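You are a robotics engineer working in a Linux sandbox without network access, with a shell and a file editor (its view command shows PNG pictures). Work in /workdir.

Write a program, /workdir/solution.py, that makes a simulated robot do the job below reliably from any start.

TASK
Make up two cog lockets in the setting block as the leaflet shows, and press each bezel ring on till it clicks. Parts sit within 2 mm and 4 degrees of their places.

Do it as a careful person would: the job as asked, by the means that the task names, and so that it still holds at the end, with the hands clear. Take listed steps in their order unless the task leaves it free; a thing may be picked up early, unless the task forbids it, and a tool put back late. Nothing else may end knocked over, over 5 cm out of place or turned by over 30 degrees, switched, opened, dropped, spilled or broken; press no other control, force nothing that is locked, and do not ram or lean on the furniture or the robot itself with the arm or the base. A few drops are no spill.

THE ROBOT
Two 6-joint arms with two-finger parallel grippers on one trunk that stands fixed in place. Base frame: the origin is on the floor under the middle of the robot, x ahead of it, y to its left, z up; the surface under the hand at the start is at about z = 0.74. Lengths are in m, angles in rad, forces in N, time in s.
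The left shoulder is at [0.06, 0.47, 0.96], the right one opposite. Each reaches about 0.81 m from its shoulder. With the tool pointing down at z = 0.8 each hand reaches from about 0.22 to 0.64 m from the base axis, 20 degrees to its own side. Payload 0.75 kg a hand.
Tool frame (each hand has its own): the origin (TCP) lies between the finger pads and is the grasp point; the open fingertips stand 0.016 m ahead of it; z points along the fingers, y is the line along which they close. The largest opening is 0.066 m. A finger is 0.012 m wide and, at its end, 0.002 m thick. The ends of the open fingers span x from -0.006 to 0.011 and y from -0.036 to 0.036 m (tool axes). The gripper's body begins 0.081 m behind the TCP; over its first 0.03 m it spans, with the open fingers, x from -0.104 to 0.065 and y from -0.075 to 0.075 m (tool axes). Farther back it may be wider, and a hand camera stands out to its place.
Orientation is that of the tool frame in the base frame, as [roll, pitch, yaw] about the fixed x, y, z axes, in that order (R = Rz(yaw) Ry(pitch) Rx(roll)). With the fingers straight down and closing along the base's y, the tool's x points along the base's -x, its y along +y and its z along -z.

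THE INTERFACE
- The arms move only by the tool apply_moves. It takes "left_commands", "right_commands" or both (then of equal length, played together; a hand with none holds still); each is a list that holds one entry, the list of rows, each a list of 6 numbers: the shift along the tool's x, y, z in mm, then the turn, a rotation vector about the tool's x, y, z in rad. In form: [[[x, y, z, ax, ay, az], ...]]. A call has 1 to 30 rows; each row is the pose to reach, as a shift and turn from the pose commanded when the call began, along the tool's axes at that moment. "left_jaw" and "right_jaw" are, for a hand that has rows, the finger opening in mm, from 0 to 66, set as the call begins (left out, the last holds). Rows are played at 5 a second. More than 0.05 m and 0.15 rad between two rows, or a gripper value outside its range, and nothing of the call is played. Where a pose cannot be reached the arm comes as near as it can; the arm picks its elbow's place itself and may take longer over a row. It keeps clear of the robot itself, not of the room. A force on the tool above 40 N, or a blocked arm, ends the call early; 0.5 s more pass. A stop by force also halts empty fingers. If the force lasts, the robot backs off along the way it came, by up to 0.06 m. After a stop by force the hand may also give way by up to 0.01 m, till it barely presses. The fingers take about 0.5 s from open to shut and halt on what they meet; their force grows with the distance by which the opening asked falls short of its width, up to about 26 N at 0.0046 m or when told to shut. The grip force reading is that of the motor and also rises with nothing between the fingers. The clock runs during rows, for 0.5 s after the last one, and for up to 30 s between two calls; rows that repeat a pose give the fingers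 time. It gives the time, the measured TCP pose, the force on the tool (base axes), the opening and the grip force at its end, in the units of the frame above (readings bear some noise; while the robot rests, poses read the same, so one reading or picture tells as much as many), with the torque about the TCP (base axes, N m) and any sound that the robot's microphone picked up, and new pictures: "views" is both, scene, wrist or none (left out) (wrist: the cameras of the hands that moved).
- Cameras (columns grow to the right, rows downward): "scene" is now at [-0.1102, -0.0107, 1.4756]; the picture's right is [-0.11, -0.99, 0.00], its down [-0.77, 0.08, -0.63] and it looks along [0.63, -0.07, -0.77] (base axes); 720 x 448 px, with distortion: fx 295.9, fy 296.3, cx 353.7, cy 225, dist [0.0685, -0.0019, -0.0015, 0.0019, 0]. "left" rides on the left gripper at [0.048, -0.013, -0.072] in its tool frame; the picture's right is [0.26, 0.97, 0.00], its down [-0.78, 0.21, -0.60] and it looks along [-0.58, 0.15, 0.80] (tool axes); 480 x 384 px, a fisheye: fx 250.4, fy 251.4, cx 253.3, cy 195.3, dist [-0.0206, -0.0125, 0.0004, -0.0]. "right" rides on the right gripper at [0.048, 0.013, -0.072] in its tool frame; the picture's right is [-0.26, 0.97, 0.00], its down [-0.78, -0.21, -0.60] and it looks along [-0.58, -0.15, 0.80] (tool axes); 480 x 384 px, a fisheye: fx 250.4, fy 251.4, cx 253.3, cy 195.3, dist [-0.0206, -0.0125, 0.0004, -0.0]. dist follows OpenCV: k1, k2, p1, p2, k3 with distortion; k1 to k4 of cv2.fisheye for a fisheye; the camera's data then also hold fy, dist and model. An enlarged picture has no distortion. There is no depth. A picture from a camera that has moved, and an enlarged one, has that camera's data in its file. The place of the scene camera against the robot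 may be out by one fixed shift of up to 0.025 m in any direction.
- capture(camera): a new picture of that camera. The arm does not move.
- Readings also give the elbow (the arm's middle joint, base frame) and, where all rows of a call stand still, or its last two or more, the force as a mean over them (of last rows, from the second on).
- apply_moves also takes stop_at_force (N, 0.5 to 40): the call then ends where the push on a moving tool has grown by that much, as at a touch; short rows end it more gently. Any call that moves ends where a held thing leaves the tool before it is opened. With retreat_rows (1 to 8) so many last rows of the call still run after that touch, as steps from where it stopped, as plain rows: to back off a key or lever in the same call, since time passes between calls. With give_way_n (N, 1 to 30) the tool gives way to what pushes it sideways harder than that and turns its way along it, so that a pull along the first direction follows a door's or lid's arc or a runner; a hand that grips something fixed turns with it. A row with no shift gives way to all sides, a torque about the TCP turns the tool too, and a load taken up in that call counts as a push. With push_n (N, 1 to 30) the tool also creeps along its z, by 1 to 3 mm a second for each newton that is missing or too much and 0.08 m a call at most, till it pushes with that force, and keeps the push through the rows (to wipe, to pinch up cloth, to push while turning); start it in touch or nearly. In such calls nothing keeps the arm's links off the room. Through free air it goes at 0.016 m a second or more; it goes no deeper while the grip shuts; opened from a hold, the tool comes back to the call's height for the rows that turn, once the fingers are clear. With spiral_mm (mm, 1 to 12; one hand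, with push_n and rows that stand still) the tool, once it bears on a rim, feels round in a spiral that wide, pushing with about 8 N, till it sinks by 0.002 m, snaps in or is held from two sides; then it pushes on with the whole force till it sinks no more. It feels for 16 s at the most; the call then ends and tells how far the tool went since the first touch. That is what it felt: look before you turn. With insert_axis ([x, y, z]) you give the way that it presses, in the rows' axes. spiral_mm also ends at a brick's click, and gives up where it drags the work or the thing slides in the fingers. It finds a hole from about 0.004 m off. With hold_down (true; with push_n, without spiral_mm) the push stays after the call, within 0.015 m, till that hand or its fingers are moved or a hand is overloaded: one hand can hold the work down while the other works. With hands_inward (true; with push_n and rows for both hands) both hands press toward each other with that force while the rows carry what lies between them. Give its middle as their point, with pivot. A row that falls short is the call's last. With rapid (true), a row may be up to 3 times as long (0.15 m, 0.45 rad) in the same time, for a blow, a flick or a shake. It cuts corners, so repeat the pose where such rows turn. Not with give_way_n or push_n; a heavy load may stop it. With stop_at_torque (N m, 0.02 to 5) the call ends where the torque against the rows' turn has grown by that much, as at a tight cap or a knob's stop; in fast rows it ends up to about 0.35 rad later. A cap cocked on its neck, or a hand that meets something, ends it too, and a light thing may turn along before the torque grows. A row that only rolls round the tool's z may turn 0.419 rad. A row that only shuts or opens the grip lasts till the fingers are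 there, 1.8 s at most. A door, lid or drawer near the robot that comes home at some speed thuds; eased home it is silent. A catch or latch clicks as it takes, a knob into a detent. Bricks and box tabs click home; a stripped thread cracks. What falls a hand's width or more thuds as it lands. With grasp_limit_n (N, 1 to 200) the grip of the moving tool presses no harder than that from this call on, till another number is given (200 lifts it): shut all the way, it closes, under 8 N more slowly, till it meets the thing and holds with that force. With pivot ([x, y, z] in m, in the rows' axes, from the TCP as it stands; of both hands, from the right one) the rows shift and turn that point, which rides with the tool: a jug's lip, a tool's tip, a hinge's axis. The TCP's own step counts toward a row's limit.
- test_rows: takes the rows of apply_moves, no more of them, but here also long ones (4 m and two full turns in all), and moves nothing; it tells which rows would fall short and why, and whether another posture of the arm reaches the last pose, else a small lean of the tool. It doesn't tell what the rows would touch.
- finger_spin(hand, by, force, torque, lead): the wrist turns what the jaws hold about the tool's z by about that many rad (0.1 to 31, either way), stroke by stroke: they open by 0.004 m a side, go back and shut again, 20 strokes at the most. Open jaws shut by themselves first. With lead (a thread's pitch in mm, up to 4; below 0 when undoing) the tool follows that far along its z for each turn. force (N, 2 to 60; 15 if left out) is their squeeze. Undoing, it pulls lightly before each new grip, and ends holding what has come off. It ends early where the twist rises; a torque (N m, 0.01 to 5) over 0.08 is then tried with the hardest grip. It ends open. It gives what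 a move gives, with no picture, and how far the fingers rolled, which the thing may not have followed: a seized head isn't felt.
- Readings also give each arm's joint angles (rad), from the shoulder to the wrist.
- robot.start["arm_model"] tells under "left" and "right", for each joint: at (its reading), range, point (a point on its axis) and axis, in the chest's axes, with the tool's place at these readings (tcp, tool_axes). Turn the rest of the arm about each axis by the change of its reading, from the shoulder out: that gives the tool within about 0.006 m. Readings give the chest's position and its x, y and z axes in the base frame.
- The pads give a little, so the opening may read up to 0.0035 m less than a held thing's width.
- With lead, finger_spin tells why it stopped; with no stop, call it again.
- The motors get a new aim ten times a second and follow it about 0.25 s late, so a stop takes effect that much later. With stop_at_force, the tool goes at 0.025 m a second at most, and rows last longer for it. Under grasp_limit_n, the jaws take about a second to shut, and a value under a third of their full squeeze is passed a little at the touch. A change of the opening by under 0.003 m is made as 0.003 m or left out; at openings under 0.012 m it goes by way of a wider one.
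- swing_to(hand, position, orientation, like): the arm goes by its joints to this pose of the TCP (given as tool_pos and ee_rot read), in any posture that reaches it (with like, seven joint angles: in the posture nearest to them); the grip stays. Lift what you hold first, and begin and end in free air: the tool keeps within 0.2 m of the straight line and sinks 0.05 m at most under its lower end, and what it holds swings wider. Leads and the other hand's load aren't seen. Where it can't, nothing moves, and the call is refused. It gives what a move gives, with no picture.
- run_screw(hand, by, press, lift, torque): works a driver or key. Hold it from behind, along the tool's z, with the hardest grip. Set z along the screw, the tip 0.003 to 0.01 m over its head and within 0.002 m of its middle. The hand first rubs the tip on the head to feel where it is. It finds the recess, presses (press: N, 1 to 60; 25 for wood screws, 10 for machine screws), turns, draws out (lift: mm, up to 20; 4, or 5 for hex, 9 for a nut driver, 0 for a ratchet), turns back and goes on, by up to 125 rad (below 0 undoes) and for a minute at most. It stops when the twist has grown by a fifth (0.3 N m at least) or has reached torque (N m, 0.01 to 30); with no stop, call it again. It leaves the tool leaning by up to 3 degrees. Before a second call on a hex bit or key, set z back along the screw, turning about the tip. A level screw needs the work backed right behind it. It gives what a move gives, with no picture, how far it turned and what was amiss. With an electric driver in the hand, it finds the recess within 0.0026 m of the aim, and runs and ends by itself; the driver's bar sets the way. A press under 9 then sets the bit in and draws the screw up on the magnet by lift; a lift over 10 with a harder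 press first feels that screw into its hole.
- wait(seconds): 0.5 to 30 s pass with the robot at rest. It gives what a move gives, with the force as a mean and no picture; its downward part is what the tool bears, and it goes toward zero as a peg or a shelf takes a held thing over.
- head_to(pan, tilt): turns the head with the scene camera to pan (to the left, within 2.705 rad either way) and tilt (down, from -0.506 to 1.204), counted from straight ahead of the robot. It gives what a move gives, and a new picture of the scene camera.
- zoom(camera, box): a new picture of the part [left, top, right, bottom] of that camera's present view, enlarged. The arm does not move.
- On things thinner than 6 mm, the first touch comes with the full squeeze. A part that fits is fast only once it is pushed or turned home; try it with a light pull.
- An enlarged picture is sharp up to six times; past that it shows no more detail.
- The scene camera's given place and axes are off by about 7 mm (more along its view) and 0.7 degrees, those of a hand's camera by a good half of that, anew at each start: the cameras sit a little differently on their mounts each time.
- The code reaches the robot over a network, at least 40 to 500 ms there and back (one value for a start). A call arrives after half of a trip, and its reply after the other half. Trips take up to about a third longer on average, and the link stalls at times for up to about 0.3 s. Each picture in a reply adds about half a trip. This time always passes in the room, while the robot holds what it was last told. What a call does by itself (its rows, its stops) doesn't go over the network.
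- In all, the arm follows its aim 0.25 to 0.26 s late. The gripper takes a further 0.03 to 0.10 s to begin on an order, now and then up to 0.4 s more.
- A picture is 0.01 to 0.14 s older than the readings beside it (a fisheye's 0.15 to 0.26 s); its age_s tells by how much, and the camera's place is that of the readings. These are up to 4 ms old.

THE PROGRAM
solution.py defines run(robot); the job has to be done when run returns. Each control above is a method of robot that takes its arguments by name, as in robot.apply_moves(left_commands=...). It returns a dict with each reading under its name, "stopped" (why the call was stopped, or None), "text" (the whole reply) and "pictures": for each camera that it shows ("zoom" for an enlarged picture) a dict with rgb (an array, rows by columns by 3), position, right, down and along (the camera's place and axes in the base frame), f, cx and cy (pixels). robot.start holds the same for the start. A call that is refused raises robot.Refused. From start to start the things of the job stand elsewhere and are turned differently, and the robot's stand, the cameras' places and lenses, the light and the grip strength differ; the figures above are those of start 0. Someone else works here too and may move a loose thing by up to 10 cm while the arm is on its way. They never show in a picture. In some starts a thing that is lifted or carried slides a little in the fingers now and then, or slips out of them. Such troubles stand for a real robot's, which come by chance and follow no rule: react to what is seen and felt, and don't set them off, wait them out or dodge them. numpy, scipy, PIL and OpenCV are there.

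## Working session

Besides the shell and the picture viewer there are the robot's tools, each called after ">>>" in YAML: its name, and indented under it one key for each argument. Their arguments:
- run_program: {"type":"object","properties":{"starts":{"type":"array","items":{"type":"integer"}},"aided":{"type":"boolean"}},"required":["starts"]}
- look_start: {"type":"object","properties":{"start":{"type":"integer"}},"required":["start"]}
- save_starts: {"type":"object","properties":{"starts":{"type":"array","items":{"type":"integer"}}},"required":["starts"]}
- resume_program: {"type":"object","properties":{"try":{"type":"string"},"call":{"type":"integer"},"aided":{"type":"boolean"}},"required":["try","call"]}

Start 0 reads:
time_s: 0.0
left_tool_pos: [0.3326, 0.1185, 1.014]
left_ee_rot: [3.124, -0.014, 3.138]
left_contact_force: [0.0, 0.6, -0.3]
left_moment: [-0.02, 0.01, 0.03]
left_grip_width: 0.0661
left_gripper_force: 0.2
left_joint angles: [0.911, 0.314, 0.0, 1.3, 0.002, 1.548, 0.906]
left_elbow: [0.152, 0.3521, 1.2269]
right_tool_pos: [0.3496, -0.2276, 0.9899]
right_ee_rot: [-3.128, -0.016, -3.136]
right_contact_force: [-0.4, -0.1, 0.2]
right_moment: [0.04, -0.03, 0.0]
right_grip_width: 0.0661
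right_gripper_force: 0.0
right_joint angles: [0.696, 0.098, 0.0, 1.684, 0.0, 1.381, 0.691]
right_elbow: [0.1278, -0.413, 1.2531]
chest position: [0.0, 0.0001, 0.96]
chest axes: [[1.0, 0.0, 0.0], [0.0, 1.0, 0.0], [0.0, 0.0, 1.0]]
head pan, tilt: [-0.11, 0.885]
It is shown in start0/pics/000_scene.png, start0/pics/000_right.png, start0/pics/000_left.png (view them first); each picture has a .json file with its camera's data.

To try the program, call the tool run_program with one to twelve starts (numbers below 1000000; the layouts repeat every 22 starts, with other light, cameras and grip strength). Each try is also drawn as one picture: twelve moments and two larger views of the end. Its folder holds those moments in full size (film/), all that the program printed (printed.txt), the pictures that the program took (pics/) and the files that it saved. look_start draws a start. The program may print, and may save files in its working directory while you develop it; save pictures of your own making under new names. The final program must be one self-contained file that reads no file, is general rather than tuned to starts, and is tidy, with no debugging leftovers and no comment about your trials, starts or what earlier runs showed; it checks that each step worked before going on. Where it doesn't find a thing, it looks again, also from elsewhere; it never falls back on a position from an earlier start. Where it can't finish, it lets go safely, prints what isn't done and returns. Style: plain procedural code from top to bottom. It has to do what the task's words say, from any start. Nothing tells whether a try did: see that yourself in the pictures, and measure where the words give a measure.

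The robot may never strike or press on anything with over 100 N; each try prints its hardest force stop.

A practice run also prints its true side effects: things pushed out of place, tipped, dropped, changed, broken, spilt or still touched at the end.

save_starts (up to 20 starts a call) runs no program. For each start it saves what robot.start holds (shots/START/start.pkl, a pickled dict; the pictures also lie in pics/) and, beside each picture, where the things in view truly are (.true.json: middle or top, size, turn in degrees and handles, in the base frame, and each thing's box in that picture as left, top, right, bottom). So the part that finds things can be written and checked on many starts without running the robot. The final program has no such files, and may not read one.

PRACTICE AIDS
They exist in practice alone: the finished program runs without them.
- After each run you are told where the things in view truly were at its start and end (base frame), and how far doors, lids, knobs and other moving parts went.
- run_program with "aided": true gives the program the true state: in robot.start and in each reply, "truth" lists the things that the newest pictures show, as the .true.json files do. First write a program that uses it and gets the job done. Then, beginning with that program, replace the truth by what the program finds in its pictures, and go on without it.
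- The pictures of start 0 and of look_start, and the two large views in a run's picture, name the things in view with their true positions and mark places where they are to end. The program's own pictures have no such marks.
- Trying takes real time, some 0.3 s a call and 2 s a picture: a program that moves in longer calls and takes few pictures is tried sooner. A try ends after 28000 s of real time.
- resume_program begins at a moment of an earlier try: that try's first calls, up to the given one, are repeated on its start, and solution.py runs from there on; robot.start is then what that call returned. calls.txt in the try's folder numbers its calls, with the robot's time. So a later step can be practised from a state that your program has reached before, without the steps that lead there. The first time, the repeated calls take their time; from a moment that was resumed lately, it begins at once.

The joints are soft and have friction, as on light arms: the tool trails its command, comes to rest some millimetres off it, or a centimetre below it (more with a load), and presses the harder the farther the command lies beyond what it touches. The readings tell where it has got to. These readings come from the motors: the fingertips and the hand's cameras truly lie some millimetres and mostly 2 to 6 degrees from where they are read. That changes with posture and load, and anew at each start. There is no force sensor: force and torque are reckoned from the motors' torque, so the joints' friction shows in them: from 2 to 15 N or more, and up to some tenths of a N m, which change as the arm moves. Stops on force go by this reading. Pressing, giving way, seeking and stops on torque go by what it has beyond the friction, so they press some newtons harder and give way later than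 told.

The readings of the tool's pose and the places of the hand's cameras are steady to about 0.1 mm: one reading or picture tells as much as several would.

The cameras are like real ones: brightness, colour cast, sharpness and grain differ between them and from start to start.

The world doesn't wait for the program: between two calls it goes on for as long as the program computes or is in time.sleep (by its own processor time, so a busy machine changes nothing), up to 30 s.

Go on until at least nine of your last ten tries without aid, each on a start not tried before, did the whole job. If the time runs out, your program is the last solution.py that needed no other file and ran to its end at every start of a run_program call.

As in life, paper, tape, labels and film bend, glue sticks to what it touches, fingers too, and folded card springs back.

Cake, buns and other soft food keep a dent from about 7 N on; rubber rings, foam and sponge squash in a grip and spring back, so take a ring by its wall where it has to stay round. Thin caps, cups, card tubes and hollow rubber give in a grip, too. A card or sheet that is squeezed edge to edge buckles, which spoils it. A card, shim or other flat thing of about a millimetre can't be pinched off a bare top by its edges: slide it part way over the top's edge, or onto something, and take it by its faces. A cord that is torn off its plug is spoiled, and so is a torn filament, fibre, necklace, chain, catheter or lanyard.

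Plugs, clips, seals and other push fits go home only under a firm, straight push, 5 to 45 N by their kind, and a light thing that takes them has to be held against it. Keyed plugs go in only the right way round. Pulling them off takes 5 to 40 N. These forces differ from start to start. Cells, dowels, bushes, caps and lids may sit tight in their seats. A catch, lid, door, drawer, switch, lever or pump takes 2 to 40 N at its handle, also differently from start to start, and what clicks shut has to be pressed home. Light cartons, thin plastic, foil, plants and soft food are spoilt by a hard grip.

```bash
cd /workdir; ls -laR . | head -50; cat start0/pics/*.json; nproc; free -g; python3 -c "import cv2, scipy, numpy; print(cv2.__version__, scipy.__version__, numpy.__version__)"
```

```text
.:
total 16
drwxr-xr-x  4 agent agent 4096 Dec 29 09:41 .
drwxr-xr-x 22 root  root  4096 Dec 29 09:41 ..
drwxr-xr-x  2 agent agent 4096 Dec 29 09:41 pics
drwxr-xr-x  3 agent agent 4096 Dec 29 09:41 start0

./pics:
total 8
drwxr-xr-x 2 agent agent 4096 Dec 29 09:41 .
drwxr-xr-x 4 agent agent 4096 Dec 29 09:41 ..

./start0:
total 12
drwxr-xr-x 3 agent agent 4096 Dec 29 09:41 .
drwxr-xr-x 4 agent agent 4096 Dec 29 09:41 ..
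drwxr-xr-x 2 agent agent 4096 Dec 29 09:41 pics

./start0/pics:
total 984
drwxr-xr-x 2 agent agent   4096 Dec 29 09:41 .
drwxr-xr-x 3 agent agent   4096 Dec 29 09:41 ..
-rw-r--r-- 1 agent agent    271 Jan  1  1970 000_left.json
-rw-r--r-- 1 agent agent 238880 Jan  1  1970 000_left.png
-rw-r--r-- 1 agent agent    276 Jan  1  1970 000_right.json
-rw-r--r-- 1 agent agent 268757 Jan  1  1970 000_right.png
-rw-r--r-- 1 agent agent    279 Jan  1  1970 000_scene.json
-rw-r--r-- 1 agent agent 472669 Jan  1  1970 000_scene.png
{"position": [0.2852, 0.1055, 1.0868], "right": [-0.252, 0.9675, 0.0197], "down": [0.7847, 0.1924, 0.5893], "along": [0.5663, 0.164, -0.8077], "f": 250.4, "cx": 253.3, "cy": 195.3, "fy": 251.4, "dist": [-0.0206, -0.0125, 0.0004, -0.0], "model": "fisheye", "age_s": 0.172}{"position": [0.3032, -0.2136, 1.0635], "right": [0.2508, 0.9679, -0.0173], "down": [0.7864, -0.1933, 0.5868], "along": [0.5645, -0.1607, -0.8096], "f": 250.4, "cx": 253.3, "cy": 195.3, "fy": 251.4, "dist": [-0.0206, -0.0125, 0.0004, -0.0], "model": "fisheye", "age_s": 0.201}{"position": [-0.1102, -0.0107, 1.4756], "right": [-0.1095, -0.994, 0.0], "down": [-0.7689, 0.0847, -0.6337], "along": [0.6299, -0.0694, -0.7736], "f": 295.9, "cx": 353.7, "cy": 225.0, "fy": 296.3, "dist": [0.0685, -0.0019, -0.0015, 0.0019, 0], "model": "radial", "age_s": 0.018}2
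               total        used        free      shared  buff/cache   available
Mem:               3           0           3           0           0           3
Swap:              0           0           0
4.12.0 1.16.1 2.3.5
```

View /workdir/start0/pics/000_scene.png

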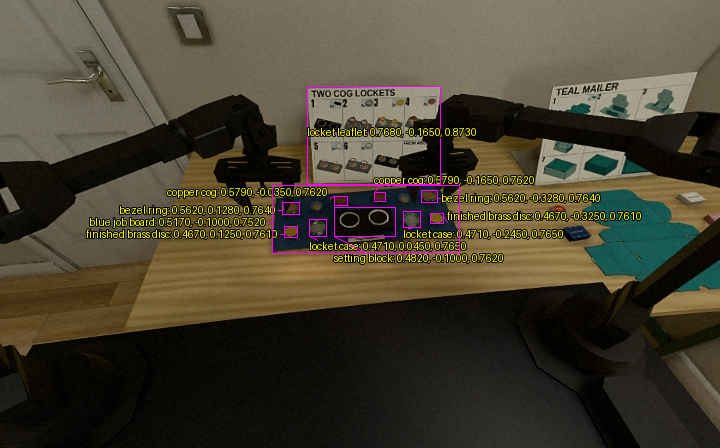

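View /workdir/start0/pics/000_right.png

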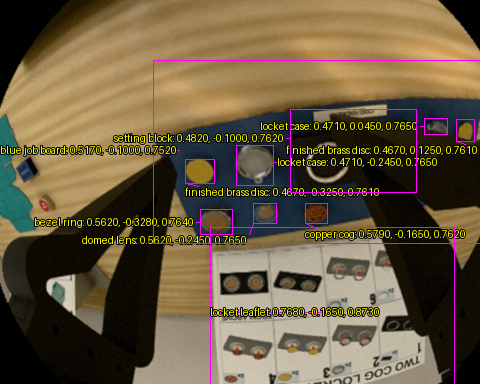

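View /workdir/start0/pics/000_left.png

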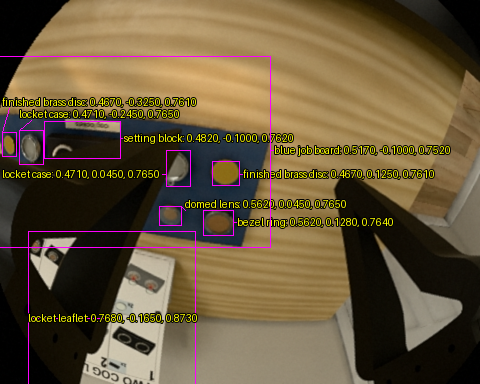

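```bash
cd /workdir; cat > solution.py <<'EOF'
import numpy as np
from PIL import Image
def run(robot):
    s = robot.start
    for k,v in s.items():
        if k not in ('pictures',): print(k, ':', v)
    r = robot.zoom(camera='scene', box=[300,80,450,190])
    print(r['text'])
    print({k:(v if k!='rgb' else v.shape) for k,v in r['pictures']['zoom'].items()})
    r = robot.zoom(camera='scene', box=[300,85,380,140])
    r = robot.zoom(camera='scene', box=[365,85,445,140])
    r = robot.zoom(camera='scene', box=[300,135,380,190])
    r = robot.zoom(camera='scene', box=[265,175,470,260])
    r = robot.zoom(camera='scene', box=[265,180,365,255])
    r = robot.zoom(camera='right', box=[200,230,450,384])
    r = robot.zoom(camera='right', box=[170,130,340,250])
    print(r['text'])
    print({k:(v if k!='rgb' else v.shape) for k,v in r['pictures']['zoom'].items()})
EOF
```

```text
(no output)
```

>>> run_program:
  starts: [0]
  aided: true

```text
start 0: the program ran to its end; ended at 2 s after 8 calls; force stops 0; side effects: none; picture: runs/001_start0/film.png
truly, at the start (base frame, m): locket case middle [0.471, 0.045, 0.765], turned -90.0 degrees; finished brass disc middle [0.467, 0.125, 0.761], turned -90.0 degrees; copper cog middle [0.579, -0.035, 0.762], turned -90.0 degrees; domed lens middle [0.562, 0.045, 0.765], turned -90.0 degrees; locket case middle [0.471, -0.245, 0.765], turned -90.0 degrees; finished brass disc middle [0.467, -0.325, 0.761], turned -90.0 degrees; copper cog middle [0.579, -0.165, 0.762], turned -90.0 degrees; domed lens middle [0.562, -0.245, 0.765], turned -90.0 degrees; bezel ring middle [0.562, 0.128, 0.764], turned -90.0 degrees; bezel ring middle [0.562, -0.328, 0.764], turned -90.0 degrees; setting block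 middle [0.482, -0.1, 0.762], turned -90.0 degrees; blue job board middle [0.517, -0.1, 0.752], turned -90.0 degrees; locket leaflet middle [0.768, -0.165, 0.873], turned -95.0 degrees
truly, at the end (base frame, m): locket case middle [0.471, 0.045, 0.765], turned -90.0 degrees; finished brass disc middle [0.467, 0.125, 0.761], turned -90.0 degrees; copper cog middle [0.579, -0.035, 0.762], turned -90.0 degrees; domed lens middle [0.562, 0.045, 0.765], turned -90.0 degrees; locket case middle [0.471, -0.245, 0.765], turned -90.0 degrees; finished brass disc middle [0.467, -0.325, 0.761], turned -90.0 degrees; copper cog middle [0.579, -0.165, 0.762], turned -90.0 degrees; domed lens middle [0.562, -0.245, 0.765], turned -90.0 degrees; bezel ring middle [0.562, 0.128, 0.764], turned -90.0 degrees; bezel ring middle [0.562, -0.328, 0.764], turned -90.0 degrees; setting block middle [0.482, -0.1, 0.762], turned -90.0 degrees; blue job board middle [0.517, -0.1, 0.752], turned -90.0 degrees; locket leaflet middle [0.768, -0.165, 0.873], turned -95.0 degrees
 0.026], 'yaw': -90.0, 'tilt': 0, 'foot_top_z': [0.749, 0.774]}, {'name': 'blue job board', 'centre': [0.517, -0.1, 0.752], 'size': [0.56, 0.22, 0.025], 'yaw': -90.0, 'tilt': 0, 'foot_top_z': [0.74, 0.765]}, {'name': 'locket leaflet', 'centre': [0.768, -0.165, 0.873], 'size': [0.42, 0.193, 0.265], 'yaw': -95.0, 'tilt': 0, 'foot_top_z': [0.74, 1.005]}]
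arm_model : {'left': {'at': [0.91054, 0.31486, 0.0, 1.29992, 0.00105, 1.54881, 0.9053], 'range': [[-3.05433, 3.05433], [-1.81514, 1.22173], [0.0, 0.0], [0.03491, 3.10669], [-3.05433, 3.05433], [-1.8326, 2.19911], [-3.05433, 3.05433]], 'point': [[0.06, 0.47, -0.048], [0.06, 0.47, 0.0], [0.06, 0.47, 0.0], [0.1517, 0.3519, 0.2668], [0.2742, 0.1941, 0.258], [0.3355, 0.1152, 0.2536], [0.334, 0.1169, 0.1489]], 'axis': [[0.0, 0.0, -1.0], [0.7899, 0.6133, 0.0], [0.0, 0.0, 0.0], [0.7899, 0.6133, 0.0], [-0.6127, 0.7891, 0.044], [0.7898, 0.6133, -0.001], [0.0143, -0.0168, 0.9998]], 'slides': [False, False, False, False, False, False, False], 'tcp': [0.3327, 0.1185, 0.0539], 'tool_axes': [[-0.9999, 0.0044, 0.0136], [0.0046, 0.9999, 0.0167], [-0.0135, 0.0168, -0.9998]]}, 'right': {'at': [0.69726, 0.09861, 0.0, 1.68389, 0.0, 1.38108, 0.69167], 'range': [[-3.05433, 3.05433], [-1.81514, 1.22173], [0.0, 0.0], [0.03491, 3.10669], [-3.05433, 3.05433], [-1.8326, 2.19911], [-3.05433, 3.05433]], 'point': [[0.06, -0.47, -0.048], [0.06, -0.47, 0.0], [0.06, -0.47, 0.0], [0.1281, -0.413, 0.2927], [0.278, -0.2874, 0.2507], [0.3529, -0.2247, 0.2297], [0.3512, -0.2261, 0.1249]], 'axis': [[0.0, 0.0, 1.0], [-0.6421, 0.7666, 0.0], [0.0, 0.0, 0.0], [-0.6421, 0.7666, 0.0], [0.7495, 0.6277, -0.21], [-0.6421, 0.7666, -0.0001], [-0.0167, -0.0141, -0.9998]], 'slides': [False, False, False, False, False, False, False], 'tcp': [0.3497, -0.2275, 0.03], 'tool_axes': [[-0.9999, -0.0047, 0.016], [-0.0049, 0.9999, -0.014], [-0.0159, -0.0141, -0.9998]]}}
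4.18 times; it has an f, cx and cy of its own
{'position': array([-0.1102, -0.0107,  1.4756]), 'right': array([-0.1095, -0.994 ,  0.    ]), 'down': array([-0.7689,  0.0847, -0.6337]), 'along': array([ 0.6299, -0.0694, -0.7736]), 'f': 1237.9, 'cx': 272.7, 'cy': 594.5, 'age_s': 0.028, 'rgb': (450, 720, 3)}
2.64 times; it has an f, cx and cy of its own
{'position': array([ 0.3033, -0.2134,  1.0634]), 'right': array([ 0.2508,  0.9679, -0.0148]), 'down': array([ 0.7849, -0.1945,  0.5882]), 'along': array([ 0.5664, -0.1592, -0.8086]), 'f': 660.2, 'cx': 234.5, 'cy': 255.4, 'age_s': 0.176, 'rgb': (480, 480, 3)}
```

>>> save_starts:
  starts: [0,1,2,3,4,5,6,7,8,9,10,11]

```text
shots/0: start.pkl, pics/000_scene.true.json, pics/000_right.true.json, pics/000_left.true.json
shots/1: start.pkl, pics/000_scene.true.json, pics/000_right.true.json, pics/000_left.true.json
shots/2: start.pkl, pics/000_scene.true.json, pics/000_right.true.json, pics/000_left.true.json
shots/3: start.pkl, pics/000_scene.true.json, pics/000_right.true.json, pics/000_left.true.json
shots/4: start.pkl, pics/000_scene.true.json, pics/000_right.true.json, pics/000_left.true.json
shots/5: start.pkl, pics/000_scene.true.json, pics/000_right.true.json, pics/000_left.true.json
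shots/6: start.pkl, pics/000_scene.true.json, pics/000_right.true.json, pics/000_left.true.json
shots/7: start.pkl, pics/000_scene.true.json, pics/000_right.true.json, pics/000_left.true.json
shots/8: start.pkl, pics/000_scene.true.json, pics/000_right.true.json, pics/000_left.true.json
shots/9: start.pkl, pics/000_scene.true.json, pics/000_right.true.json, pics/000_left.true.json
shots/10: start.pkl, pics/000_scene.true.json, pics/000_right.true.json, pics/000_left.true.json
shots/11: start.pkl, pics/000_scene.true.json, pics/000_right.true.json, pics/000_left.true.json
```

```bash
cd /workdir; ls -R runs/001_start0 | head -60; cat runs/001_start0/printed.txt | cut -c1-2500; cat runs/001_start0/calls.txt; cat shots/0/pics/000_scene.true.json
```

```text
runs/001_start0:
calls.txt
film
film.png
pics
printed.txt
solution.py

runs/001_start0/film:
00_0s.png
01_0s.png
02_0s.png
03_0s.png
04_0s.png
05_0s.png
06_2s.png
07_2s.png
08_2s.png
09_2s.png
10_2s.png
11_2s.png

runs/001_start0/pics:
000_left.json
000_left.png
000_right.json
000_right.png
000_scene.json
000_scene.png
001_zoom.json
001_zoom.png
002_zoom.json
002_zoom.png
003_zoom.json
003_zoom.png
004_zoom.json
004_zoom.png
005_zoom.json
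005_zoom.png
006_zoom.json
006_zoom.png
007_zoom.json
007_zoom.png
008_zoom.json
008_zoom.png
stopped : None
text : time_s: 0.0
left_tool_pos: [0.3326, 0.1185, 1.014]
left_ee_rot: [3.124, -0.014, 3.138]
left_contact_force: [0.0, 0.6, -0.3]
left_moment: [-0.02, 0.01, 0.03]
left_grip_width: 0.0661
left_gripper_force: 0.2
left_joint angles: [0.911, 0.314, 0.0, 1.3, 0.002, 1.548, 0.906]
left_elbow: [0.152, 0.3521, 1.2269]
right_tool_pos: [0.3496, -0.2276, 0.9899]
right_ee_rot: [-3.128, -0.016, -3.136]
right_contact_force: [-0.4, -0.1, 0.2]
right_moment: [0.04, -0.03, 0.0]
right_grip_width: 0.0661
right_gripper_force: 0.0
right_joint angles: [0.696, 0.098, 0.0, 1.684, 0.0, 1.381, 0.691]
right_elbow: [0.1278, -0.413, 1.2531]
chest position: [0.0, 0.0001, 0.96]
chest axes: [[1.0, 0.0, 0.0], [0.0, 1.0, 0.0], [0.0, 0.0, 1.0]]
head pan, tilt: [-0.11, 0.885]
time_s : 0.0
left_tool_pos : [0.3326, 0.1185, 1.014]
left_ee_rot : [3.124, -0.014, 3.138]
left_contact_force : [0.0, 0.6, -0.3]
left_moment : [-0.02, 0.01, 0.03]
left_grip_width : 0.0661
left_gripper_force : 0.2
left_joint angles : [0.911, 0.314, 0.0, 1.3, 0.002, 1.548, 0.906]
left_elbow : [0.152, 0.3521, 1.2269]
right_tool_pos : [0.3496, -0.2276, 0.9899]
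right_ee_rot : [-3.128, -0.016, -3.136]
right_contact_force : [-0.4, -0.1, 0.2]
right_moment : [0.04, -0.03, 0.0]
right_grip_width : 0.0661
right_gripper_force : 0.0
right_joint angles : [0.696, 0.098, 0.0, 1.684, 0.0, 1.381, 0.691]
right_elbow : [0.1278, -0.413, 1.2531]
chest position : [0.0, 0.0001, 0.96]
chest axes : [[1.0, 0.0, 0.0], [0.0, 1.0, 0.0], [0.0, 0.0, 1.0]]
head pan, tilt : [-0.11, 0.885]
truth : [{'name': 'locket case', 'centre': [0.471, 0.045, 0.765], 'size': [0.051, 0.06, 0.012], 'yaw': -90.0, 'tilt': 0, 'foot_top_z': [0.759, 0.77]}, {'name': 'finished brass disc', 'centre': [0.467, 0.125, 0.761], 'size': [0.04, 0.04, 0.001], 'yaw': -90.0, 'tilt': 0, 'foot_top_z': [0.761, 0.762]}, {'name': 'copper cog', 'centre': [0.579, -0.035, 0.762], 'size': [0.039, 0.039, 0.002], 'yaw': -90.0, 'tilt': 0, 'foot_top_z': [0.761, 0.763]}, {'name': 'domed lens', 'centre': [0.562, 0.045, 0.765], 'size': [0.04, 0.04, 0.007], 'yaw': -90.0, 'tilt': 0, 'foot_top_z': [0.761, 0.768]}, {'name': 'locket case', 'centre': [0.471, -0.245, 0.765], 'size': [0.051, 0.06, 0.012], 'yaw': -90.0, 'tilt': 0, 'foot_top_z': [0.759, 0.77]}, {'name': 'finished brass disc', 'centre': [0.467, -0.325, 0.761], 'size': [0.04, 0.04, 0.001], 'yaw': -90.0, 'tilt': 0, 'foot_top_z': [0.761, 0.762]}, {'name': 'copper cog', 'centre': [0.579, -0.165, 0.762], 'size': [0.039, 0.039, 0.002], 'yaw': -90.0, 'tilt': 0, 'foot_top_z': [0.761, 0.763]}, {'name': 'domed lens', 'centre': [0.562, -0.245, 0.765], 'size': [0.04, 0.04, 0.007], 'yaw': -90.0, 'tilt': 0, 'foot_top_z': [0.761, 0.768]}, {'name': 'bezel ring', 'centre': [0.562, 0.128, 0.764], 'size': [0.051, 0.051, 0.006], 'yaw': -90.0, 'tilt': 0, 'foot_top_z': [0.761, 0.766]}, {'name': 'bezel ring', 'centre': [0.562, -0.328, 0.764], 'size': [0.051, 0.051, 0.006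], 'yaw': -90.0, 'tilt': 0, 'foot_top_z': [0.761, 0.766]}, {'name': 'setting block', 'centre': [0.482, -0.1, 0.762], 'size': [0.18, 0.084, 0.026], 'yaw': -90.0, 'tilt': 0, 'foot_top_z': [0.749, 0.774]}, {'name': 'blue job board', 'centre': [0.517, -0.1, 0.752], 'size': [0.56, 0.22, 0.025], 'yaw': -90.0, 'tilt': 0, 'foot_top_z': [0.74, 0.765]}, {'name': 'locket leaflet', 'centre': [0.768, -0.165, 0.873], 'size': [0.42, 0.193, 0.265], 'yaw': -95.0, 'tilt': 0, 'foot_top_z': [0.74, 1.005]}]
arm_model : {'left': {'at': [0.91054, 0.31486, 0.0, 1.29992, 0.00105, 1.54881, 0.9053], 'range': [[-3.05433, 3.05433], [-1.81514, 1.22173], [0.0, 0.0], [0.03491, 3.10669], [-3.05433, 3.05433], [-1.8326, 2.19911], [-3.05433, 3.05433]], 'point': [[0.06, 0.47, -0.048], [0.06, 0.47, 0.0], [0.06, 0.47, 0.0], [0.1517, 0.3519, 0.2668], [0.2742, 0.1941, 0.258], [0.3355, 0.1152, 0.2536], [0.334, 0.1169, 0.1489]], 'axis': [[0.0, 0.0, -1.0], [0.7899, 0.6133, 0.0], [0.0, 0.0, 0.0], [0.7899, 0.6133, 0.0], [-0.6127, 0.7891, 0.044], [0.7898, 0.6133, -0.001], [0.0143, -0.0168, 0.9998]], 'slides': [False, False, False, False, False, False, False], 'tcp': [0.3327, 0.1185, 0.0539], 'tool_axes': [[-0.9999, 0.0044, 0.0136], [0.0046, 0.9999, 0.0167], [-0.0135, 0.0168, -0.9998]]}, 'right': {'at': [0.69726, 0.09861, 0.0, 1.68389, 0.0, 1.38108, 0.69167], 'range': [[-3.05433, 3.05433], [-1.81514, 1.22173], [0.0, 0.0], [0.03491, 3.10669], [-3.05433, 3.05433], [-1.8326, 2.19911], [-3.05433, 3.05433]], 'point': [[0.06, -0.47, -0.048], [0.06, -0.47, 0.0], [0.06, -0.47, 0.0], [0.1281, -0.413, 0.2927], [0.278, -0.2874, 0.2507], [0.3529, -0.2247, 0.2297], [0.3512, -0.2261, 0.1249]], 'axis': [[0.0, 0.0, 1.0], [-0.6421, 0.7666, 0.0], [0.0, 0.0, 0.0], [-0.6421, 0.7666, 0.0], [0.7495, 0.6277, -0.21], [-0.6421, 0.7666, -0.0001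], [-0.0167, -0.0141, -0.9998]], 'slides': [False, False, False, False, False, False, False], 'tcp': [0.3497, -0.2275, 0.03], 'tool_axes': [[-0.9999, -0.0047, 0.016], [-0.0049, 0.9999, -0.014], [-0.0159, -0.0141, -0.9998]]}}
4.18 times; it has an f, cx and cy of its own
{'position': array([-0.1102, -0.0107,  1.4756]), 'right': array([-0.1095, -0.994 ,  0.    ]), 'down': array([-0.7689,  0.0847, -0.6337]), 'along': array([ 0.6299, -0.0694, -0.7736]), 'f': 1237.9, 'cx': 272.7, 'cy': 594.5, 'age_s': 0.028, 'rgb': (450, 720, 3)}
2.64 times; it has an f, cx and cy of its own
{'position': array([ 0.3033, -0.2134,  1.0634]), 'right': array([ 0.2508,  0.9679, -0.0148]), 'down': array([ 0.7849, -0.1945,  0.5882]), 'along': array([ 0.5664, -0.1592, -0.8086]), 'f': 660.2, 'cx': 234.5, 'cy': 255.4, 'age_s': 0.176, 'rgb': (480, 480, 3)}
1 0.1 s zoom
2 0.3 s zoom
3 0.6 s zoom
4 0.8 s zoom
5 1.1 s zoom
6 1.3 s zoom
7 1.6 s zoom
8 1.8 s zoom
{"time_s": 0.0, "things": [{"name": "locket case", "centre": [0.471, 0.045, 0.765], "size": [0.051, 0.06, 0.012], "yaw": -90.0, "tilt": 0, "foot_top_z": [0.759, 0.77], "box": [309, 219, 326, 236]}, {"name": "finished brass disc", "centre": [0.467, 0.125, 0.761], "size": [0.04, 0.04, 0.001], "yaw": -90.0, "tilt": 0, "foot_top_z": [0.761, 0.762], "box": [284, 226, 297, 237]}, {"name": "copper cog", "centre": [0.579, -0.035, 0.762], "size": [0.039, 0.039, 0.002], "yaw": -90.0, "tilt": 0, "foot_top_z": [0.761, 0.763], "box": [334, 196, 347, 205]}, {"name": "domed lens", "centre": [0.562, 0.045, 0.765], "size": [0.04, 0.04, 0.007], "yaw": -90.0, "tilt": 0, "foot_top_z": [0.761, 0.768]}, {"name": "locket case", "centre": [0.471, -0.245, 0.765], "size": [0.051, 0.06, 0.012], "yaw": -90.0, "tilt": 0, "foot_top_z": [0.759, 0.77], "box": [403, 211, 420, 227]},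 {"name": "finished brass disc", "centre": [0.467, -0.325, 0.761], "size": [0.04, 0.04, 0.001], "yaw": -90.0, "tilt": 0, "foot_top_z": [0.761, 0.762], "box": [430, 213, 443, 223]}, {"name": "copper cog", "centre": [0.579, -0.165, 0.762], "size": [0.039, 0.039, 0.002], "yaw": -90.0, "tilt": 0, "foot_top_z": [0.761, 0.763], "box": [374, 192, 385, 201]}, {"name": "domed lens", "centre": [0.562, -0.245, 0.765], "size": [0.04, 0.04, 0.007], "yaw": -90.0, "tilt": 0, "foot_top_z": [0.761, 0.768]}, {"name": "bezel ring", "centre": [0.562, 0.128, 0.764], "size": [0.051, 0.051, 0.006], "yaw": -90.0, "tilt": 0, "foot_top_z": [0.761, 0.766], "box": [282, 202, 299, 214]}, {"name": "bezel ring", "centre": [0.562, -0.328, 0.764], "size": [0.051, 0.051, 0.006], "yaw": -90.0, "tilt": 0, "foot_top_z": [0.761, 0.766], "box": [421, 190, 437, 202]}, {"name": "setting block", "centre": [0.482, -0.1, 0.762], "size": [0.18, 0.084, 0.026], "yaw": -90.0, "tilt": 0, "foot_top_z": [0.749, 0.774], "box": [334, 207, 395, 236]}, {"name": "blue job board", "centre": [0.517, -0.1, 0.752], "size": [0.56, 0.22, 0.025], "yaw": -90.0, "tilt": 0, "foot_top_z": [0.74, 0.765], "box": [272, 185, 459, 253]}, {"name": "locket leaflet", "centre": [0.768, -0.165, 0.873], "size": [0.42, 0.193, 0.265], "yaw": -95.0, "tilt": 0, "foot_top_z": [0.74, 1.005], "box": [307, 86, 440, 184]}]}
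```

View /workdir/runs/001_start0/pics/001_zoom.png

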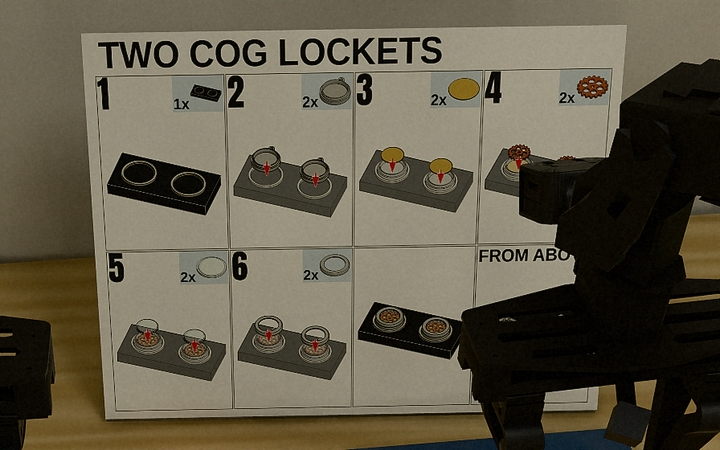

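View /workdir/runs/001_start0/pics/005_zoom.png

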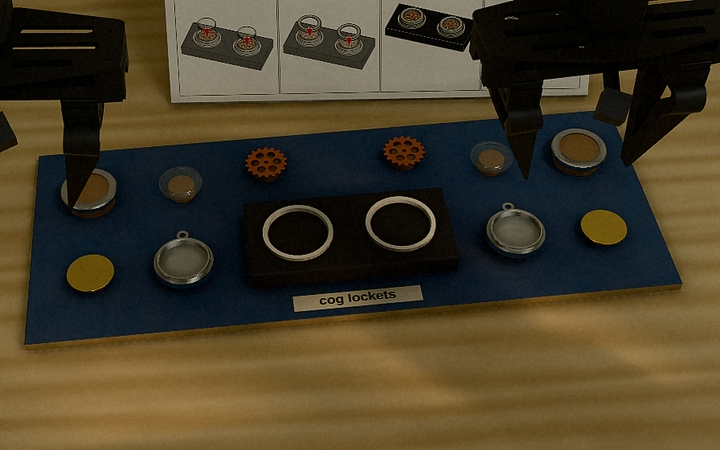

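View /workdir/runs/001_start0/pics/006_zoom.png

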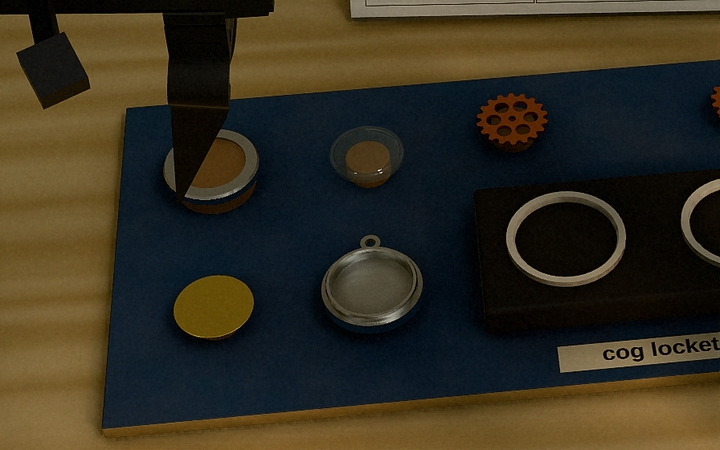

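View /workdir/runs/001_start0/pics/008_zoom.png

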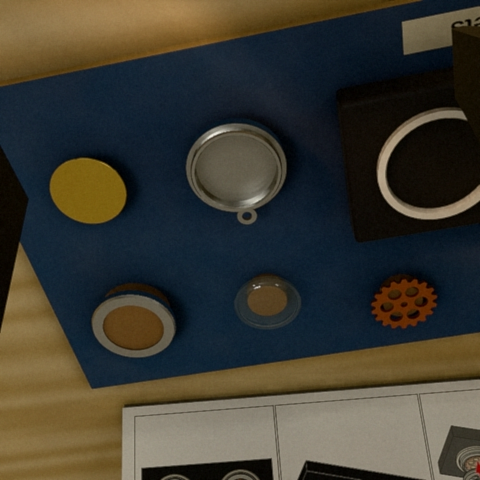

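View /workdir/runs/001_start0/film.png

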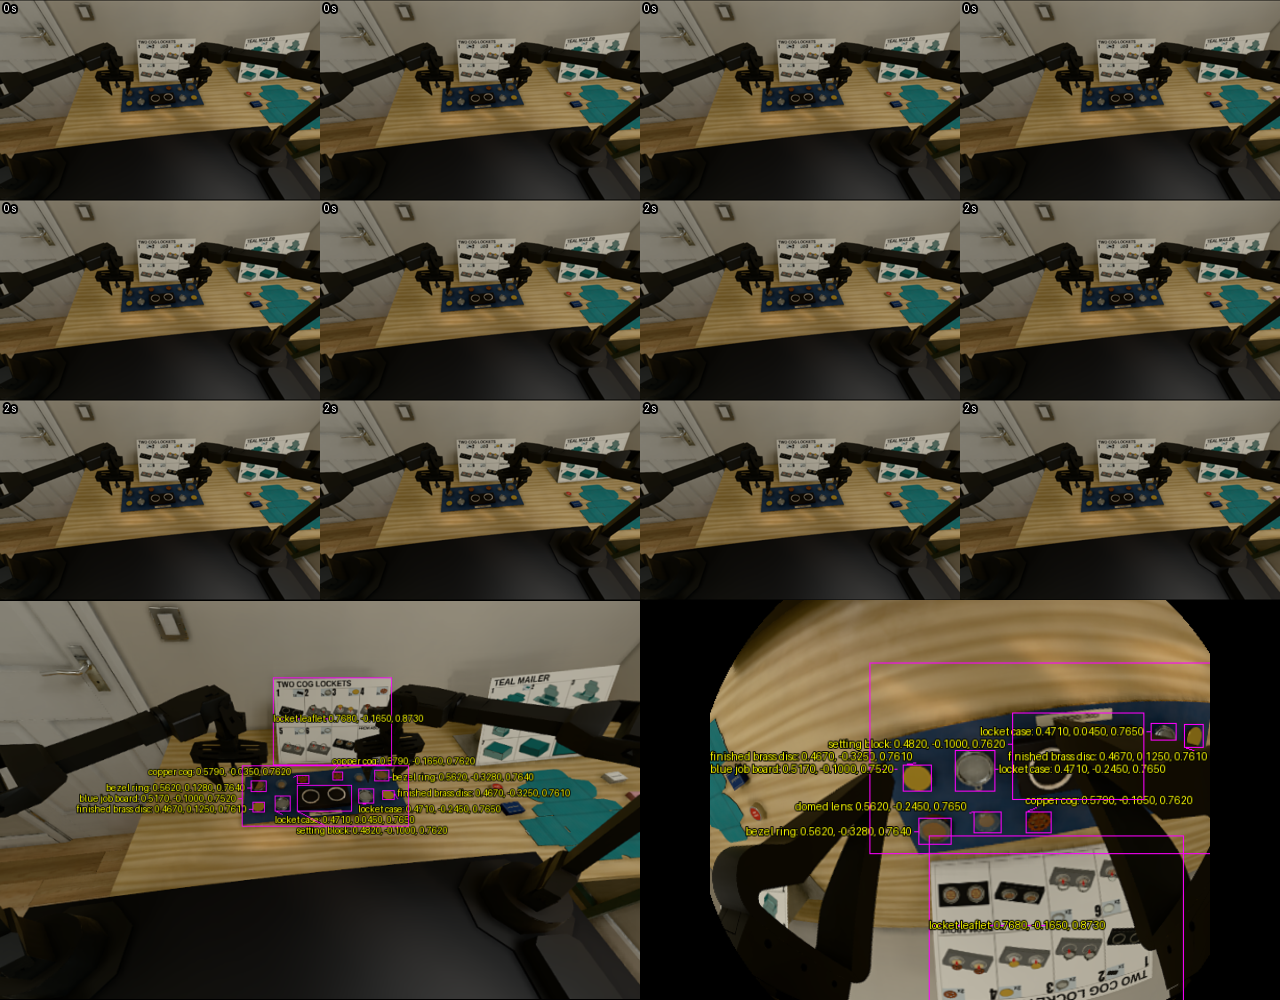

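```bash
cd /workdir; cat > /tmp/a.py <<'EOF'
import json, pickle, numpy as np
from PIL import Image
ims=[]
for s in range(12):
    T={}
    st=pickle.load(open(f'shots/{s}/start.pkl','rb'))
    things=[]
    for c in ['scene','left','right']:
        for t in json.load(open(f'shots/{s}/pics/000_{c}.true.json'))['things']:
            key=(t['name'],tuple(t['centre']))
            if key not in T: T[key]=t
    b=[t for t in T.values() if t['name']=='setting block'][0]
    a=np.radians(b['yaw']+90); R=np.array([[np.cos(a),np.sin(a)],[-np.sin(a),np.cos(a)]])
    print('start',s,'block',b['centre'],b['yaw'],b['size'], 'L',st['left_tool_pos'],'R',st['right_tool_pos'], st['head pan, tilt'], st['chest position'])
    for k in sorted(T):
        t=T[k]
        d=R@(np.array(t['centre'][:2])-b['centre'][:2])
        print('   ',t['name'].ljust(22),np.round(d*1000).astype(int), t['size'], round(t['yaw']-b['yaw'],1), t['foot_top_z'])
    ims.append(st['pictures']['scene']['rgb'])
W=np.vstack([np.hstack(ims[i*3:i*3+3]) for i in range(4)])
Image.fromarray(W).save('/tmp/all.png')
EOF
python3 /tmp/a.py
```

```text
start 0 block [0.482, -0.1, 0.762] -90.0 [0.18, 0.084, 0.026] L [0.3326, 0.1185, 1.014] R [0.3496, -0.2276, 0.9899] [-0.11, 0.885] [0.0, 0.0001, 0.96]
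    bezel ring             [  80 -228] [0.051, 0.051, 0.006] 0.0 [0.761, 0.766]
    bezel ring             [ 80 228] [0.051, 0.051, 0.006] 0.0 [0.761, 0.766]
    blue job board         [35  0] [0.56, 0.22, 0.025] 0.0 [0.74, 0.765]
    copper cog             [ 97 -65] [0.039, 0.039, 0.002] 0.0 [0.761, 0.763]
    copper cog             [97 65] [0.039, 0.039, 0.002] 0.0 [0.761, 0.763]
    domed lens             [  80 -145] [0.04, 0.04, 0.007] 0.0 [0.761, 0.768]
    domed lens             [ 80 145] [0.04, 0.04, 0.007] 0.0 [0.761, 0.768]
    finished brass disc    [ -15 -225] [0.04, 0.04, 0.001] 0.0 [0.761, 0.762]
    finished brass disc    [-15 225] [0.04, 0.04, 0.001] 0.0 [0.761, 0.762]
    locket case            [ -11 -145] [0.051, 0.06, 0.012] 0.0 [0.759, 0.77]
    locket case            [-11 145] [0.051, 0.06, 0.012] 0.0 [0.759, 0.77]
    locket leaflet         [286 -65] [0.42, 0.193, 0.265] -5.0 [0.74, 1.005]
    setting block          [0 0] [0.18, 0.084, 0.026] 0.0 [0.749, 0.774]
start 1 block [0.482, -0.1, 0.762] -90.0 [0.18, 0.084, 0.026] L [0.2773, 0.0846, 1.0827] R [0.3488, -0.2301, 1.0532] [-0.286, 0.958] [-0.0002, -0.0001, 0.96]
    bezel ring             [  80 -228] [0.051, 0.051, 0.006] 0.0 [0.761, 0.766]
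    bezel ring             [ 80 228] [0.051, 0.051, 0.006] 0.0 [0.761, 0.766]
    blue job board         [35  0] [0.56, 0.22, 0.025] 0.0 [0.74, 0.765]
    copper cog             [ 97 -65] [0.039, 0.039, 0.002] 0.0 [0.761, 0.763]
    copper cog             [97 65] [0.039, 0.039, 0.002] 0.0 [0.761, 0.763]
    domed lens             [  80 -145] [0.04, 0.04, 0.007] 0.0 [0.761, 0.768]
    finished brass disc    [ -15 -225] [0.04, 0.04, 0.001] 0.0 [0.761, 0.762]
    finished brass disc    [-15 225] [0.04, 0.04, 0.001] 0.0 [0.761, 0.762]
    locket case            [ -11 -145] [0.051, 0.06, 0.012] 0.0 [0.759, 0.77]
    locket case            [-11 145] [0.051, 0.06, 0.012] 0.0 [0.759, 0.77]
    setting block          [0 0] [0.18, 0.084, 0.026] 0.0 [0.749, 0.774]
start 2 block [0.482, -0.1, 0.762] -90.0 [0.18, 0.084, 0.026] L [0.3883, 0.1511, 0.9641] R [0.3161, -0.1578, 1.0446] [0.098, 0.651] [0.0, 0.0002, 0.96]
    bezel ring             [  80 -228] [0.051, 0.051, 0.006] 0.0 [0.761, 0.766]
    bezel ring             [ 80 228] [0.051, 0.051, 0.006] 0.0 [0.761, 0.766]
    blue job board         [35  0] [0.56, 0.22, 0.025] 0.0 [0.74, 0.765]
    copper cog             [ 97 -65] [0.039, 0.039, 0.002] 0.0 [0.761, 0.763]
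    copper cog             [97 65] [0.039, 0.039, 0.002] 0.0 [0.761, 0.763]
    domed lens             [  80 -145] [0.04, 0.04, 0.007] 0.0 [0.761, 0.768]
    finished brass disc    [ -15 -225] [0.04, 0.04, 0.001] 0.0 [0.761, 0.762]
    finished brass disc    [-15 225] [0.04, 0.04, 0.001] 0.0 [0.761, 0.762]
    locket case            [ -11 -145] [0.051, 0.06, 0.012] 0.0 [0.759, 0.77]
    locket case            [-11 145] [0.051, 0.06, 0.012] 0.0 [0.759, 0.77]
    setting block          [0 0] [0.18, 0.084, 0.026] 0.0 [0.749, 0.774]
start 3 block [0.482, -0.1, 0.762] -90.0 [0.18, 0.084, 0.026] L [0.3339, 0.117, 1.0097] R [0.3445, -0.2364, 1.0183] [0.122, 0.874] [0.0001, 0.0001, 0.96]
    bezel ring             [  80 -228] [0.051, 0.051, 0.006] 0.0 [0.761, 0.766]
    bezel ring             [ 80 228] [0.051, 0.051, 0.006] 0.0 [0.761, 0.766]
    blue job board         [35  0] [0.56, 0.22, 0.025] 0.0 [0.74, 0.765]
    copper cog             [ 97 -65] [0.039, 0.039, 0.002] 0.0 [0.761, 0.763]
    copper cog             [97 65] [0.039, 0.039, 0.002] 0.0 [0.761, 0.763]
    domed lens             [  80 -145] [0.04, 0.04, 0.007] 0.0 [0.761, 0.768]
    domed lens             [ 80 145] [0.04, 0.04, 0.007] 0.0 [0.761, 0.768]
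    finished brass disc    [ -15 -225] [0.04, 0.04, 0.001] 0.0 [0.761, 0.762]
    finished brass disc    [-15 225] [0.04, 0.04, 0.001] 0.0 [0.761, 0.762]
    locket case            [ -11 -145] [0.051, 0.06, 0.012] 0.0 [0.759, 0.77]
    locket case            [-11 145] [0.051, 0.06, 0.012] 0.0 [0.759, 0.77]
    setting block          [0 0] [0.18, 0.084, 0.026] 0.0 [0.749, 0.774]
start 4 block [0.482, -0.1, 0.762] -90.0 [0.18, 0.084, 0.026] L [0.3359, 0.1092, 0.9992] R [0.4373, -0.292, 1.0083] [-0.147, 0.744] [-0.0, -0.0001, 0.9597]
    bezel ring             [  80 -228] [0.051, 0.051, 0.006] 0.0 [0.761, 0.766]
    bezel ring             [ 80 228] [0.051, 0.051, 0.006] 0.0 [0.761, 0.766]
    blue job board         [35  0] [0.56, 0.22, 0.025] 0.0 [0.74, 0.765]
    copper cog             [ 97 -65] [0.039, 0.039, 0.002] 0.0 [0.761, 0.763]
    copper cog             [97 65] [0.039, 0.039, 0.002] 0.0 [0.761, 0.763]
    domed lens             [  80 -145] [0.04, 0.04, 0.007] 0.0 [0.761, 0.768]
    domed lens             [ 80 145] [0.04, 0.04, 0.007] 0.0 [0.761, 0.768]
    finished brass disc    [ -15 -225] [0.04, 0.04, 0.001] 0.0 [0.761, 0.762]
    finished brass disc    [-15 225] [0.04, 0.04, 0.001] 0.0 [0.761, 0.762]
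    locket case            [ -11 -145] [0.051, 0.06, 0.012] 0.0 [0.759, 0.77]
    locket case            [-11 145] [0.051, 0.06, 0.012] 0.0 [0.759, 0.77]
    setting block          [0 0] [0.18, 0.084, 0.026] 0.0 [0.749, 0.774]Traceback (most recent call last):
  File "/tmp/a.py", line 12, in <module>
    b=[t for t in T.values() if t['name']=='setting block'][0]
      ~~~~~~~~~~~~~~~~~~~~~~~~~~~~~~~~~~~~~~~~~~~~~~~~~~~~~^^^
IndexError: list index out of range
```

View /tmp/all.png

```text
The path /tmp/all.png does not exist. Please provide a valid path.
```

```bash
cd /workdir; cat > /tmp/a.py <<'EOF'
import json, pickle, numpy as np
from PIL import Image
ims=[]
for s in range(12):
    T={}
    st=pickle.load(open(f'shots/{s}/start.pkl','rb'))
    things=[]
    for c in ['scene','left','right']:
        for t in json.load(open(f'shots/{s}/pics/000_{c}.true.json'))['things']:
            key=(t['name'],tuple(t['centre']))
            if key not in T: T[key]=t
    print('start',s, 'L',st['left_tool_pos'],'R',st['right_tool_pos'], st['head pan, tilt'], st['chest position'], st['pictures']['scene']['position'])
    print('   ', [(t['name'][:12],t['centre'],t['yaw']) for t in T.values() if t['name'] in('setting block','blue job board','locket leaflet','locket case')], set(t['name'] for t in T.values()))
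    ims.append(st['pictures']['scene']['rgb'])
W=np.vstack([np.hstack(ims[i*3:i*3+3]) for i in range(4)])
Image.fromarray(W).save('/tmp/all.png')
EOF
python3 /tmp/a.py
```

```text
start 0 L [0.3326, 0.1185, 1.014] R [0.3496, -0.2276, 0.9899] [-0.11, 0.885] [0.0, 0.0001, 0.96] [-0.1102 -0.0107  1.4756]
    [('locket case', [0.471, 0.045, 0.765], -90.0), ('locket case', [0.471, -0.245, 0.765], -90.0), ('setting bloc', [0.482, -0.1, 0.762], -90.0), ('blue job boa', [0.517, -0.1, 0.752], -90.0), ('locket leafl', [0.768, -0.165, 0.873], -95.0)] {'setting block', 'locket leaflet', 'copper cog', 'domed lens', 'finished brass disc', 'bezel ring', 'locket case', 'blue job board'}
start 1 L [0.2773, 0.0846, 1.0827] R [0.3488, -0.2301, 1.0532] [-0.286, 0.958] [-0.0002, -0.0001, 0.96] [-0.1195 -0.0259  1.4686]
    [('locket case', [0.471, 0.045, 0.765], -90.0), ('locket case', [0.471, -0.245, 0.765], -90.0), ('setting bloc', [0.482, -0.1, 0.762], -90.0), ('blue job boa', [0.517, -0.1, 0.752], -90.0)] {'setting block', 'copper cog', 'domed lens', 'finished brass disc', 'bezel ring', 'locket case', 'blue job board'}
start 2 L [0.3883, 0.1511, 0.9641] R [0.3161, -0.1578, 1.0446] [0.098, 0.651] [0.0, 0.0002, 0.96] [-0.0945  0.0111  1.5002]
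    [('locket case', [0.471, 0.045, 0.765], -90.0), ('locket case', [0.471, -0.245, 0.765], -90.0), ('setting bloc', [0.482, -0.1, 0.762], -90.0), ('blue job boa', [0.517, -0.1, 0.752], -90.0)] {'setting block', 'copper cog', 'domed lens', 'finished brass disc', 'bezel ring', 'locket case', 'blue job board'}
start 3 L [0.3339, 0.117, 1.0097] R [0.3445, -0.2364, 1.0183] [0.122, 0.874] [0.0001, 0.0001, 0.96] [-0.1095  0.0119  1.4766]
    [('locket case', [0.471, 0.045, 0.765], -90.0), ('locket case', [0.471, -0.245, 0.765], -90.0), ('setting bloc', [0.482, -0.1, 0.762], -90.0), ('blue job boa', [0.517, -0.1, 0.752], -90.0)] {'setting block', 'copper cog', 'domed lens', 'finished brass disc', 'bezel ring', 'locket case', 'blue job board'}
start 4 L [0.3359, 0.1092, 0.9992] R [0.4373, -0.292, 1.0083] [-0.147, 0.744] [-0.0, -0.0001, 0.9597] [-0.1005 -0.0157  1.49  ]
    [('locket case', [0.471, 0.045, 0.765], -90.0), ('locket case', [0.471, -0.245, 0.765], -90.0), ('setting bloc', [0.482, -0.1, 0.762], -90.0), ('blue job boa', [0.517, -0.1, 0.752], -90.0)] {'setting block', 'copper cog', 'domed lens', 'finished brass disc', 'bezel ring', 'locket case', 'blue job board'}
start 5 L [0.2787, 0.0785, 1.078] R [0.2942, -0.7462, 1.0122] [-0.178, 0.812] [-0.0001, 0.0001, 0.9599] [-0.1057 -0.0183  1.4829]
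    [('locket case', [0.471, 0.045, 0.765], -90.0), ('locket case', [0.471, -0.245, 0.765], -90.0)] {'teal mailer left inner wall', 'pendant box', 'copper cog', 'teal mailer left wall top', 'domed lens', 'finished brass disc', 'teal mailer left outer wall', 'teal mailer left back ear', 'bezel ring', 'teal mailer left front ear', 'locket case'}
start 6 L [0.3239, 0.1412, 0.9933] R [0.4088, -0.2387, 0.9898] [-0.07, 0.927] [0.0001, 0.0001, 0.9601] [-0.1133 -0.0065  1.4716]
    [('locket case', [0.471, 0.095, 0.765], -90.0), ('locket case', [0.471, -0.195, 0.765], -90.0), ('setting bloc', [0.482, -0.05, 0.762], -90.0), ('blue job boa', [0.517, -0.05, 0.752], -90.0)] {'setting block', 'copper cog', 'domed lens', 'finished brass disc', 'bezel ring', 'locket case', 'blue job board'}
start 7 L [0.3304, 0.1259, 1.0336] R [0.3069, -0.1768, 1.0587] [0.145, 1.063] [0.0001, -0.0, 0.96] [-0.126   0.0118  1.4596]
    [('locket case', [0.471, 0.045, 0.765], -90.0), ('locket case', [0.471, -0.245, 0.765], -90.0), ('setting bloc', [0.482, -0.1, 0.762], -90.0), ('blue job boa', [0.517, -0.1, 0.752], -90.0)] {'setting block', 'copper cog', 'domed lens', 'finished brass disc', 'bezel ring', 'locket case', 'blue job board'}
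start 8 L [0.3263, 0.1367, 1.0058] R [0.3239, -0.1402, 1.0417] [-0.298, 0.96] [0.0001, 0.0001, 0.9599] [-0.1199 -0.0268  1.4685]
    [('locket case', [0.471, 0.095, 0.765], -90.0), ('locket case', [0.471, -0.195, 0.765], -90.0), ('setting bloc', [0.482, -0.05, 0.762], -90.0), ('blue job boa', [0.517, -0.05, 0.752], -90.0)] {'setting block', 'copper cog', 'domed lens', 'finished brass disc', 'bezel ring', 'locket case', 'blue job board'}
start 9 L [0.2832, 0.0621, 1.0591] R [0.3197, -0.1509, 1.0111] [-0.082, 0.798] [-0.0001, 0.0001, 0.9599] [-0.1035 -0.0086  1.4844]
    [('locket case', [0.471, 0.045, 0.765], -90.0), ('locket case', [0.471, -0.245, 0.765], -90.0), ('setting bloc', [0.482, -0.1, 0.762], -90.0), ('blue job boa', [0.517, -0.1, 0.752], -90.0)] {'setting block', 'copper cog', 'domed lens', 'finished brass disc', 'bezel ring', 'locket case', 'blue job board'}
start 10 L [0.3451, 0.0758, 1.0075] R [0.2629, -0.12, 1.0675] [-0.202, 0.789] [0.0001, -0.0, 0.9602] [-0.1047 -0.0211  1.4852]
    [('locket case', [0.471, 0.045, 0.765], -90.0), ('locket case', [0.471, -0.245, 0.765], -90.0), ('setting bloc', [0.482, -0.1, 0.762], -90.0), ('blue job boa', [0.517, -0.1, 0.752], -90.0)] {'setting block', 'copper cog', 'domed lens', 'finished brass disc', 'bezel ring', 'locket case', 'blue job board'}
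start 11 L [0.2676, 0.1121, 1.0665] R [0.3212, -0.1467, 0.9988] [0.239, 0.763] [0.0001, 0.0, 0.96] [-0.1037  0.0253  1.488 ]
    [('locket case', [0.471, 0.095, 0.765], -90.0), ('locket case', [0.471, -0.195, 0.765], -90.0), ('setting bloc', [0.482, -0.05, 0.762], -90.0), ('blue job boa', [0.517, -0.05, 0.752], -90.0)] {'setting block', 'copper cog', 'domed lens', 'finished brass disc', 'bezel ring', 'locket case', 'blue job board'}
```

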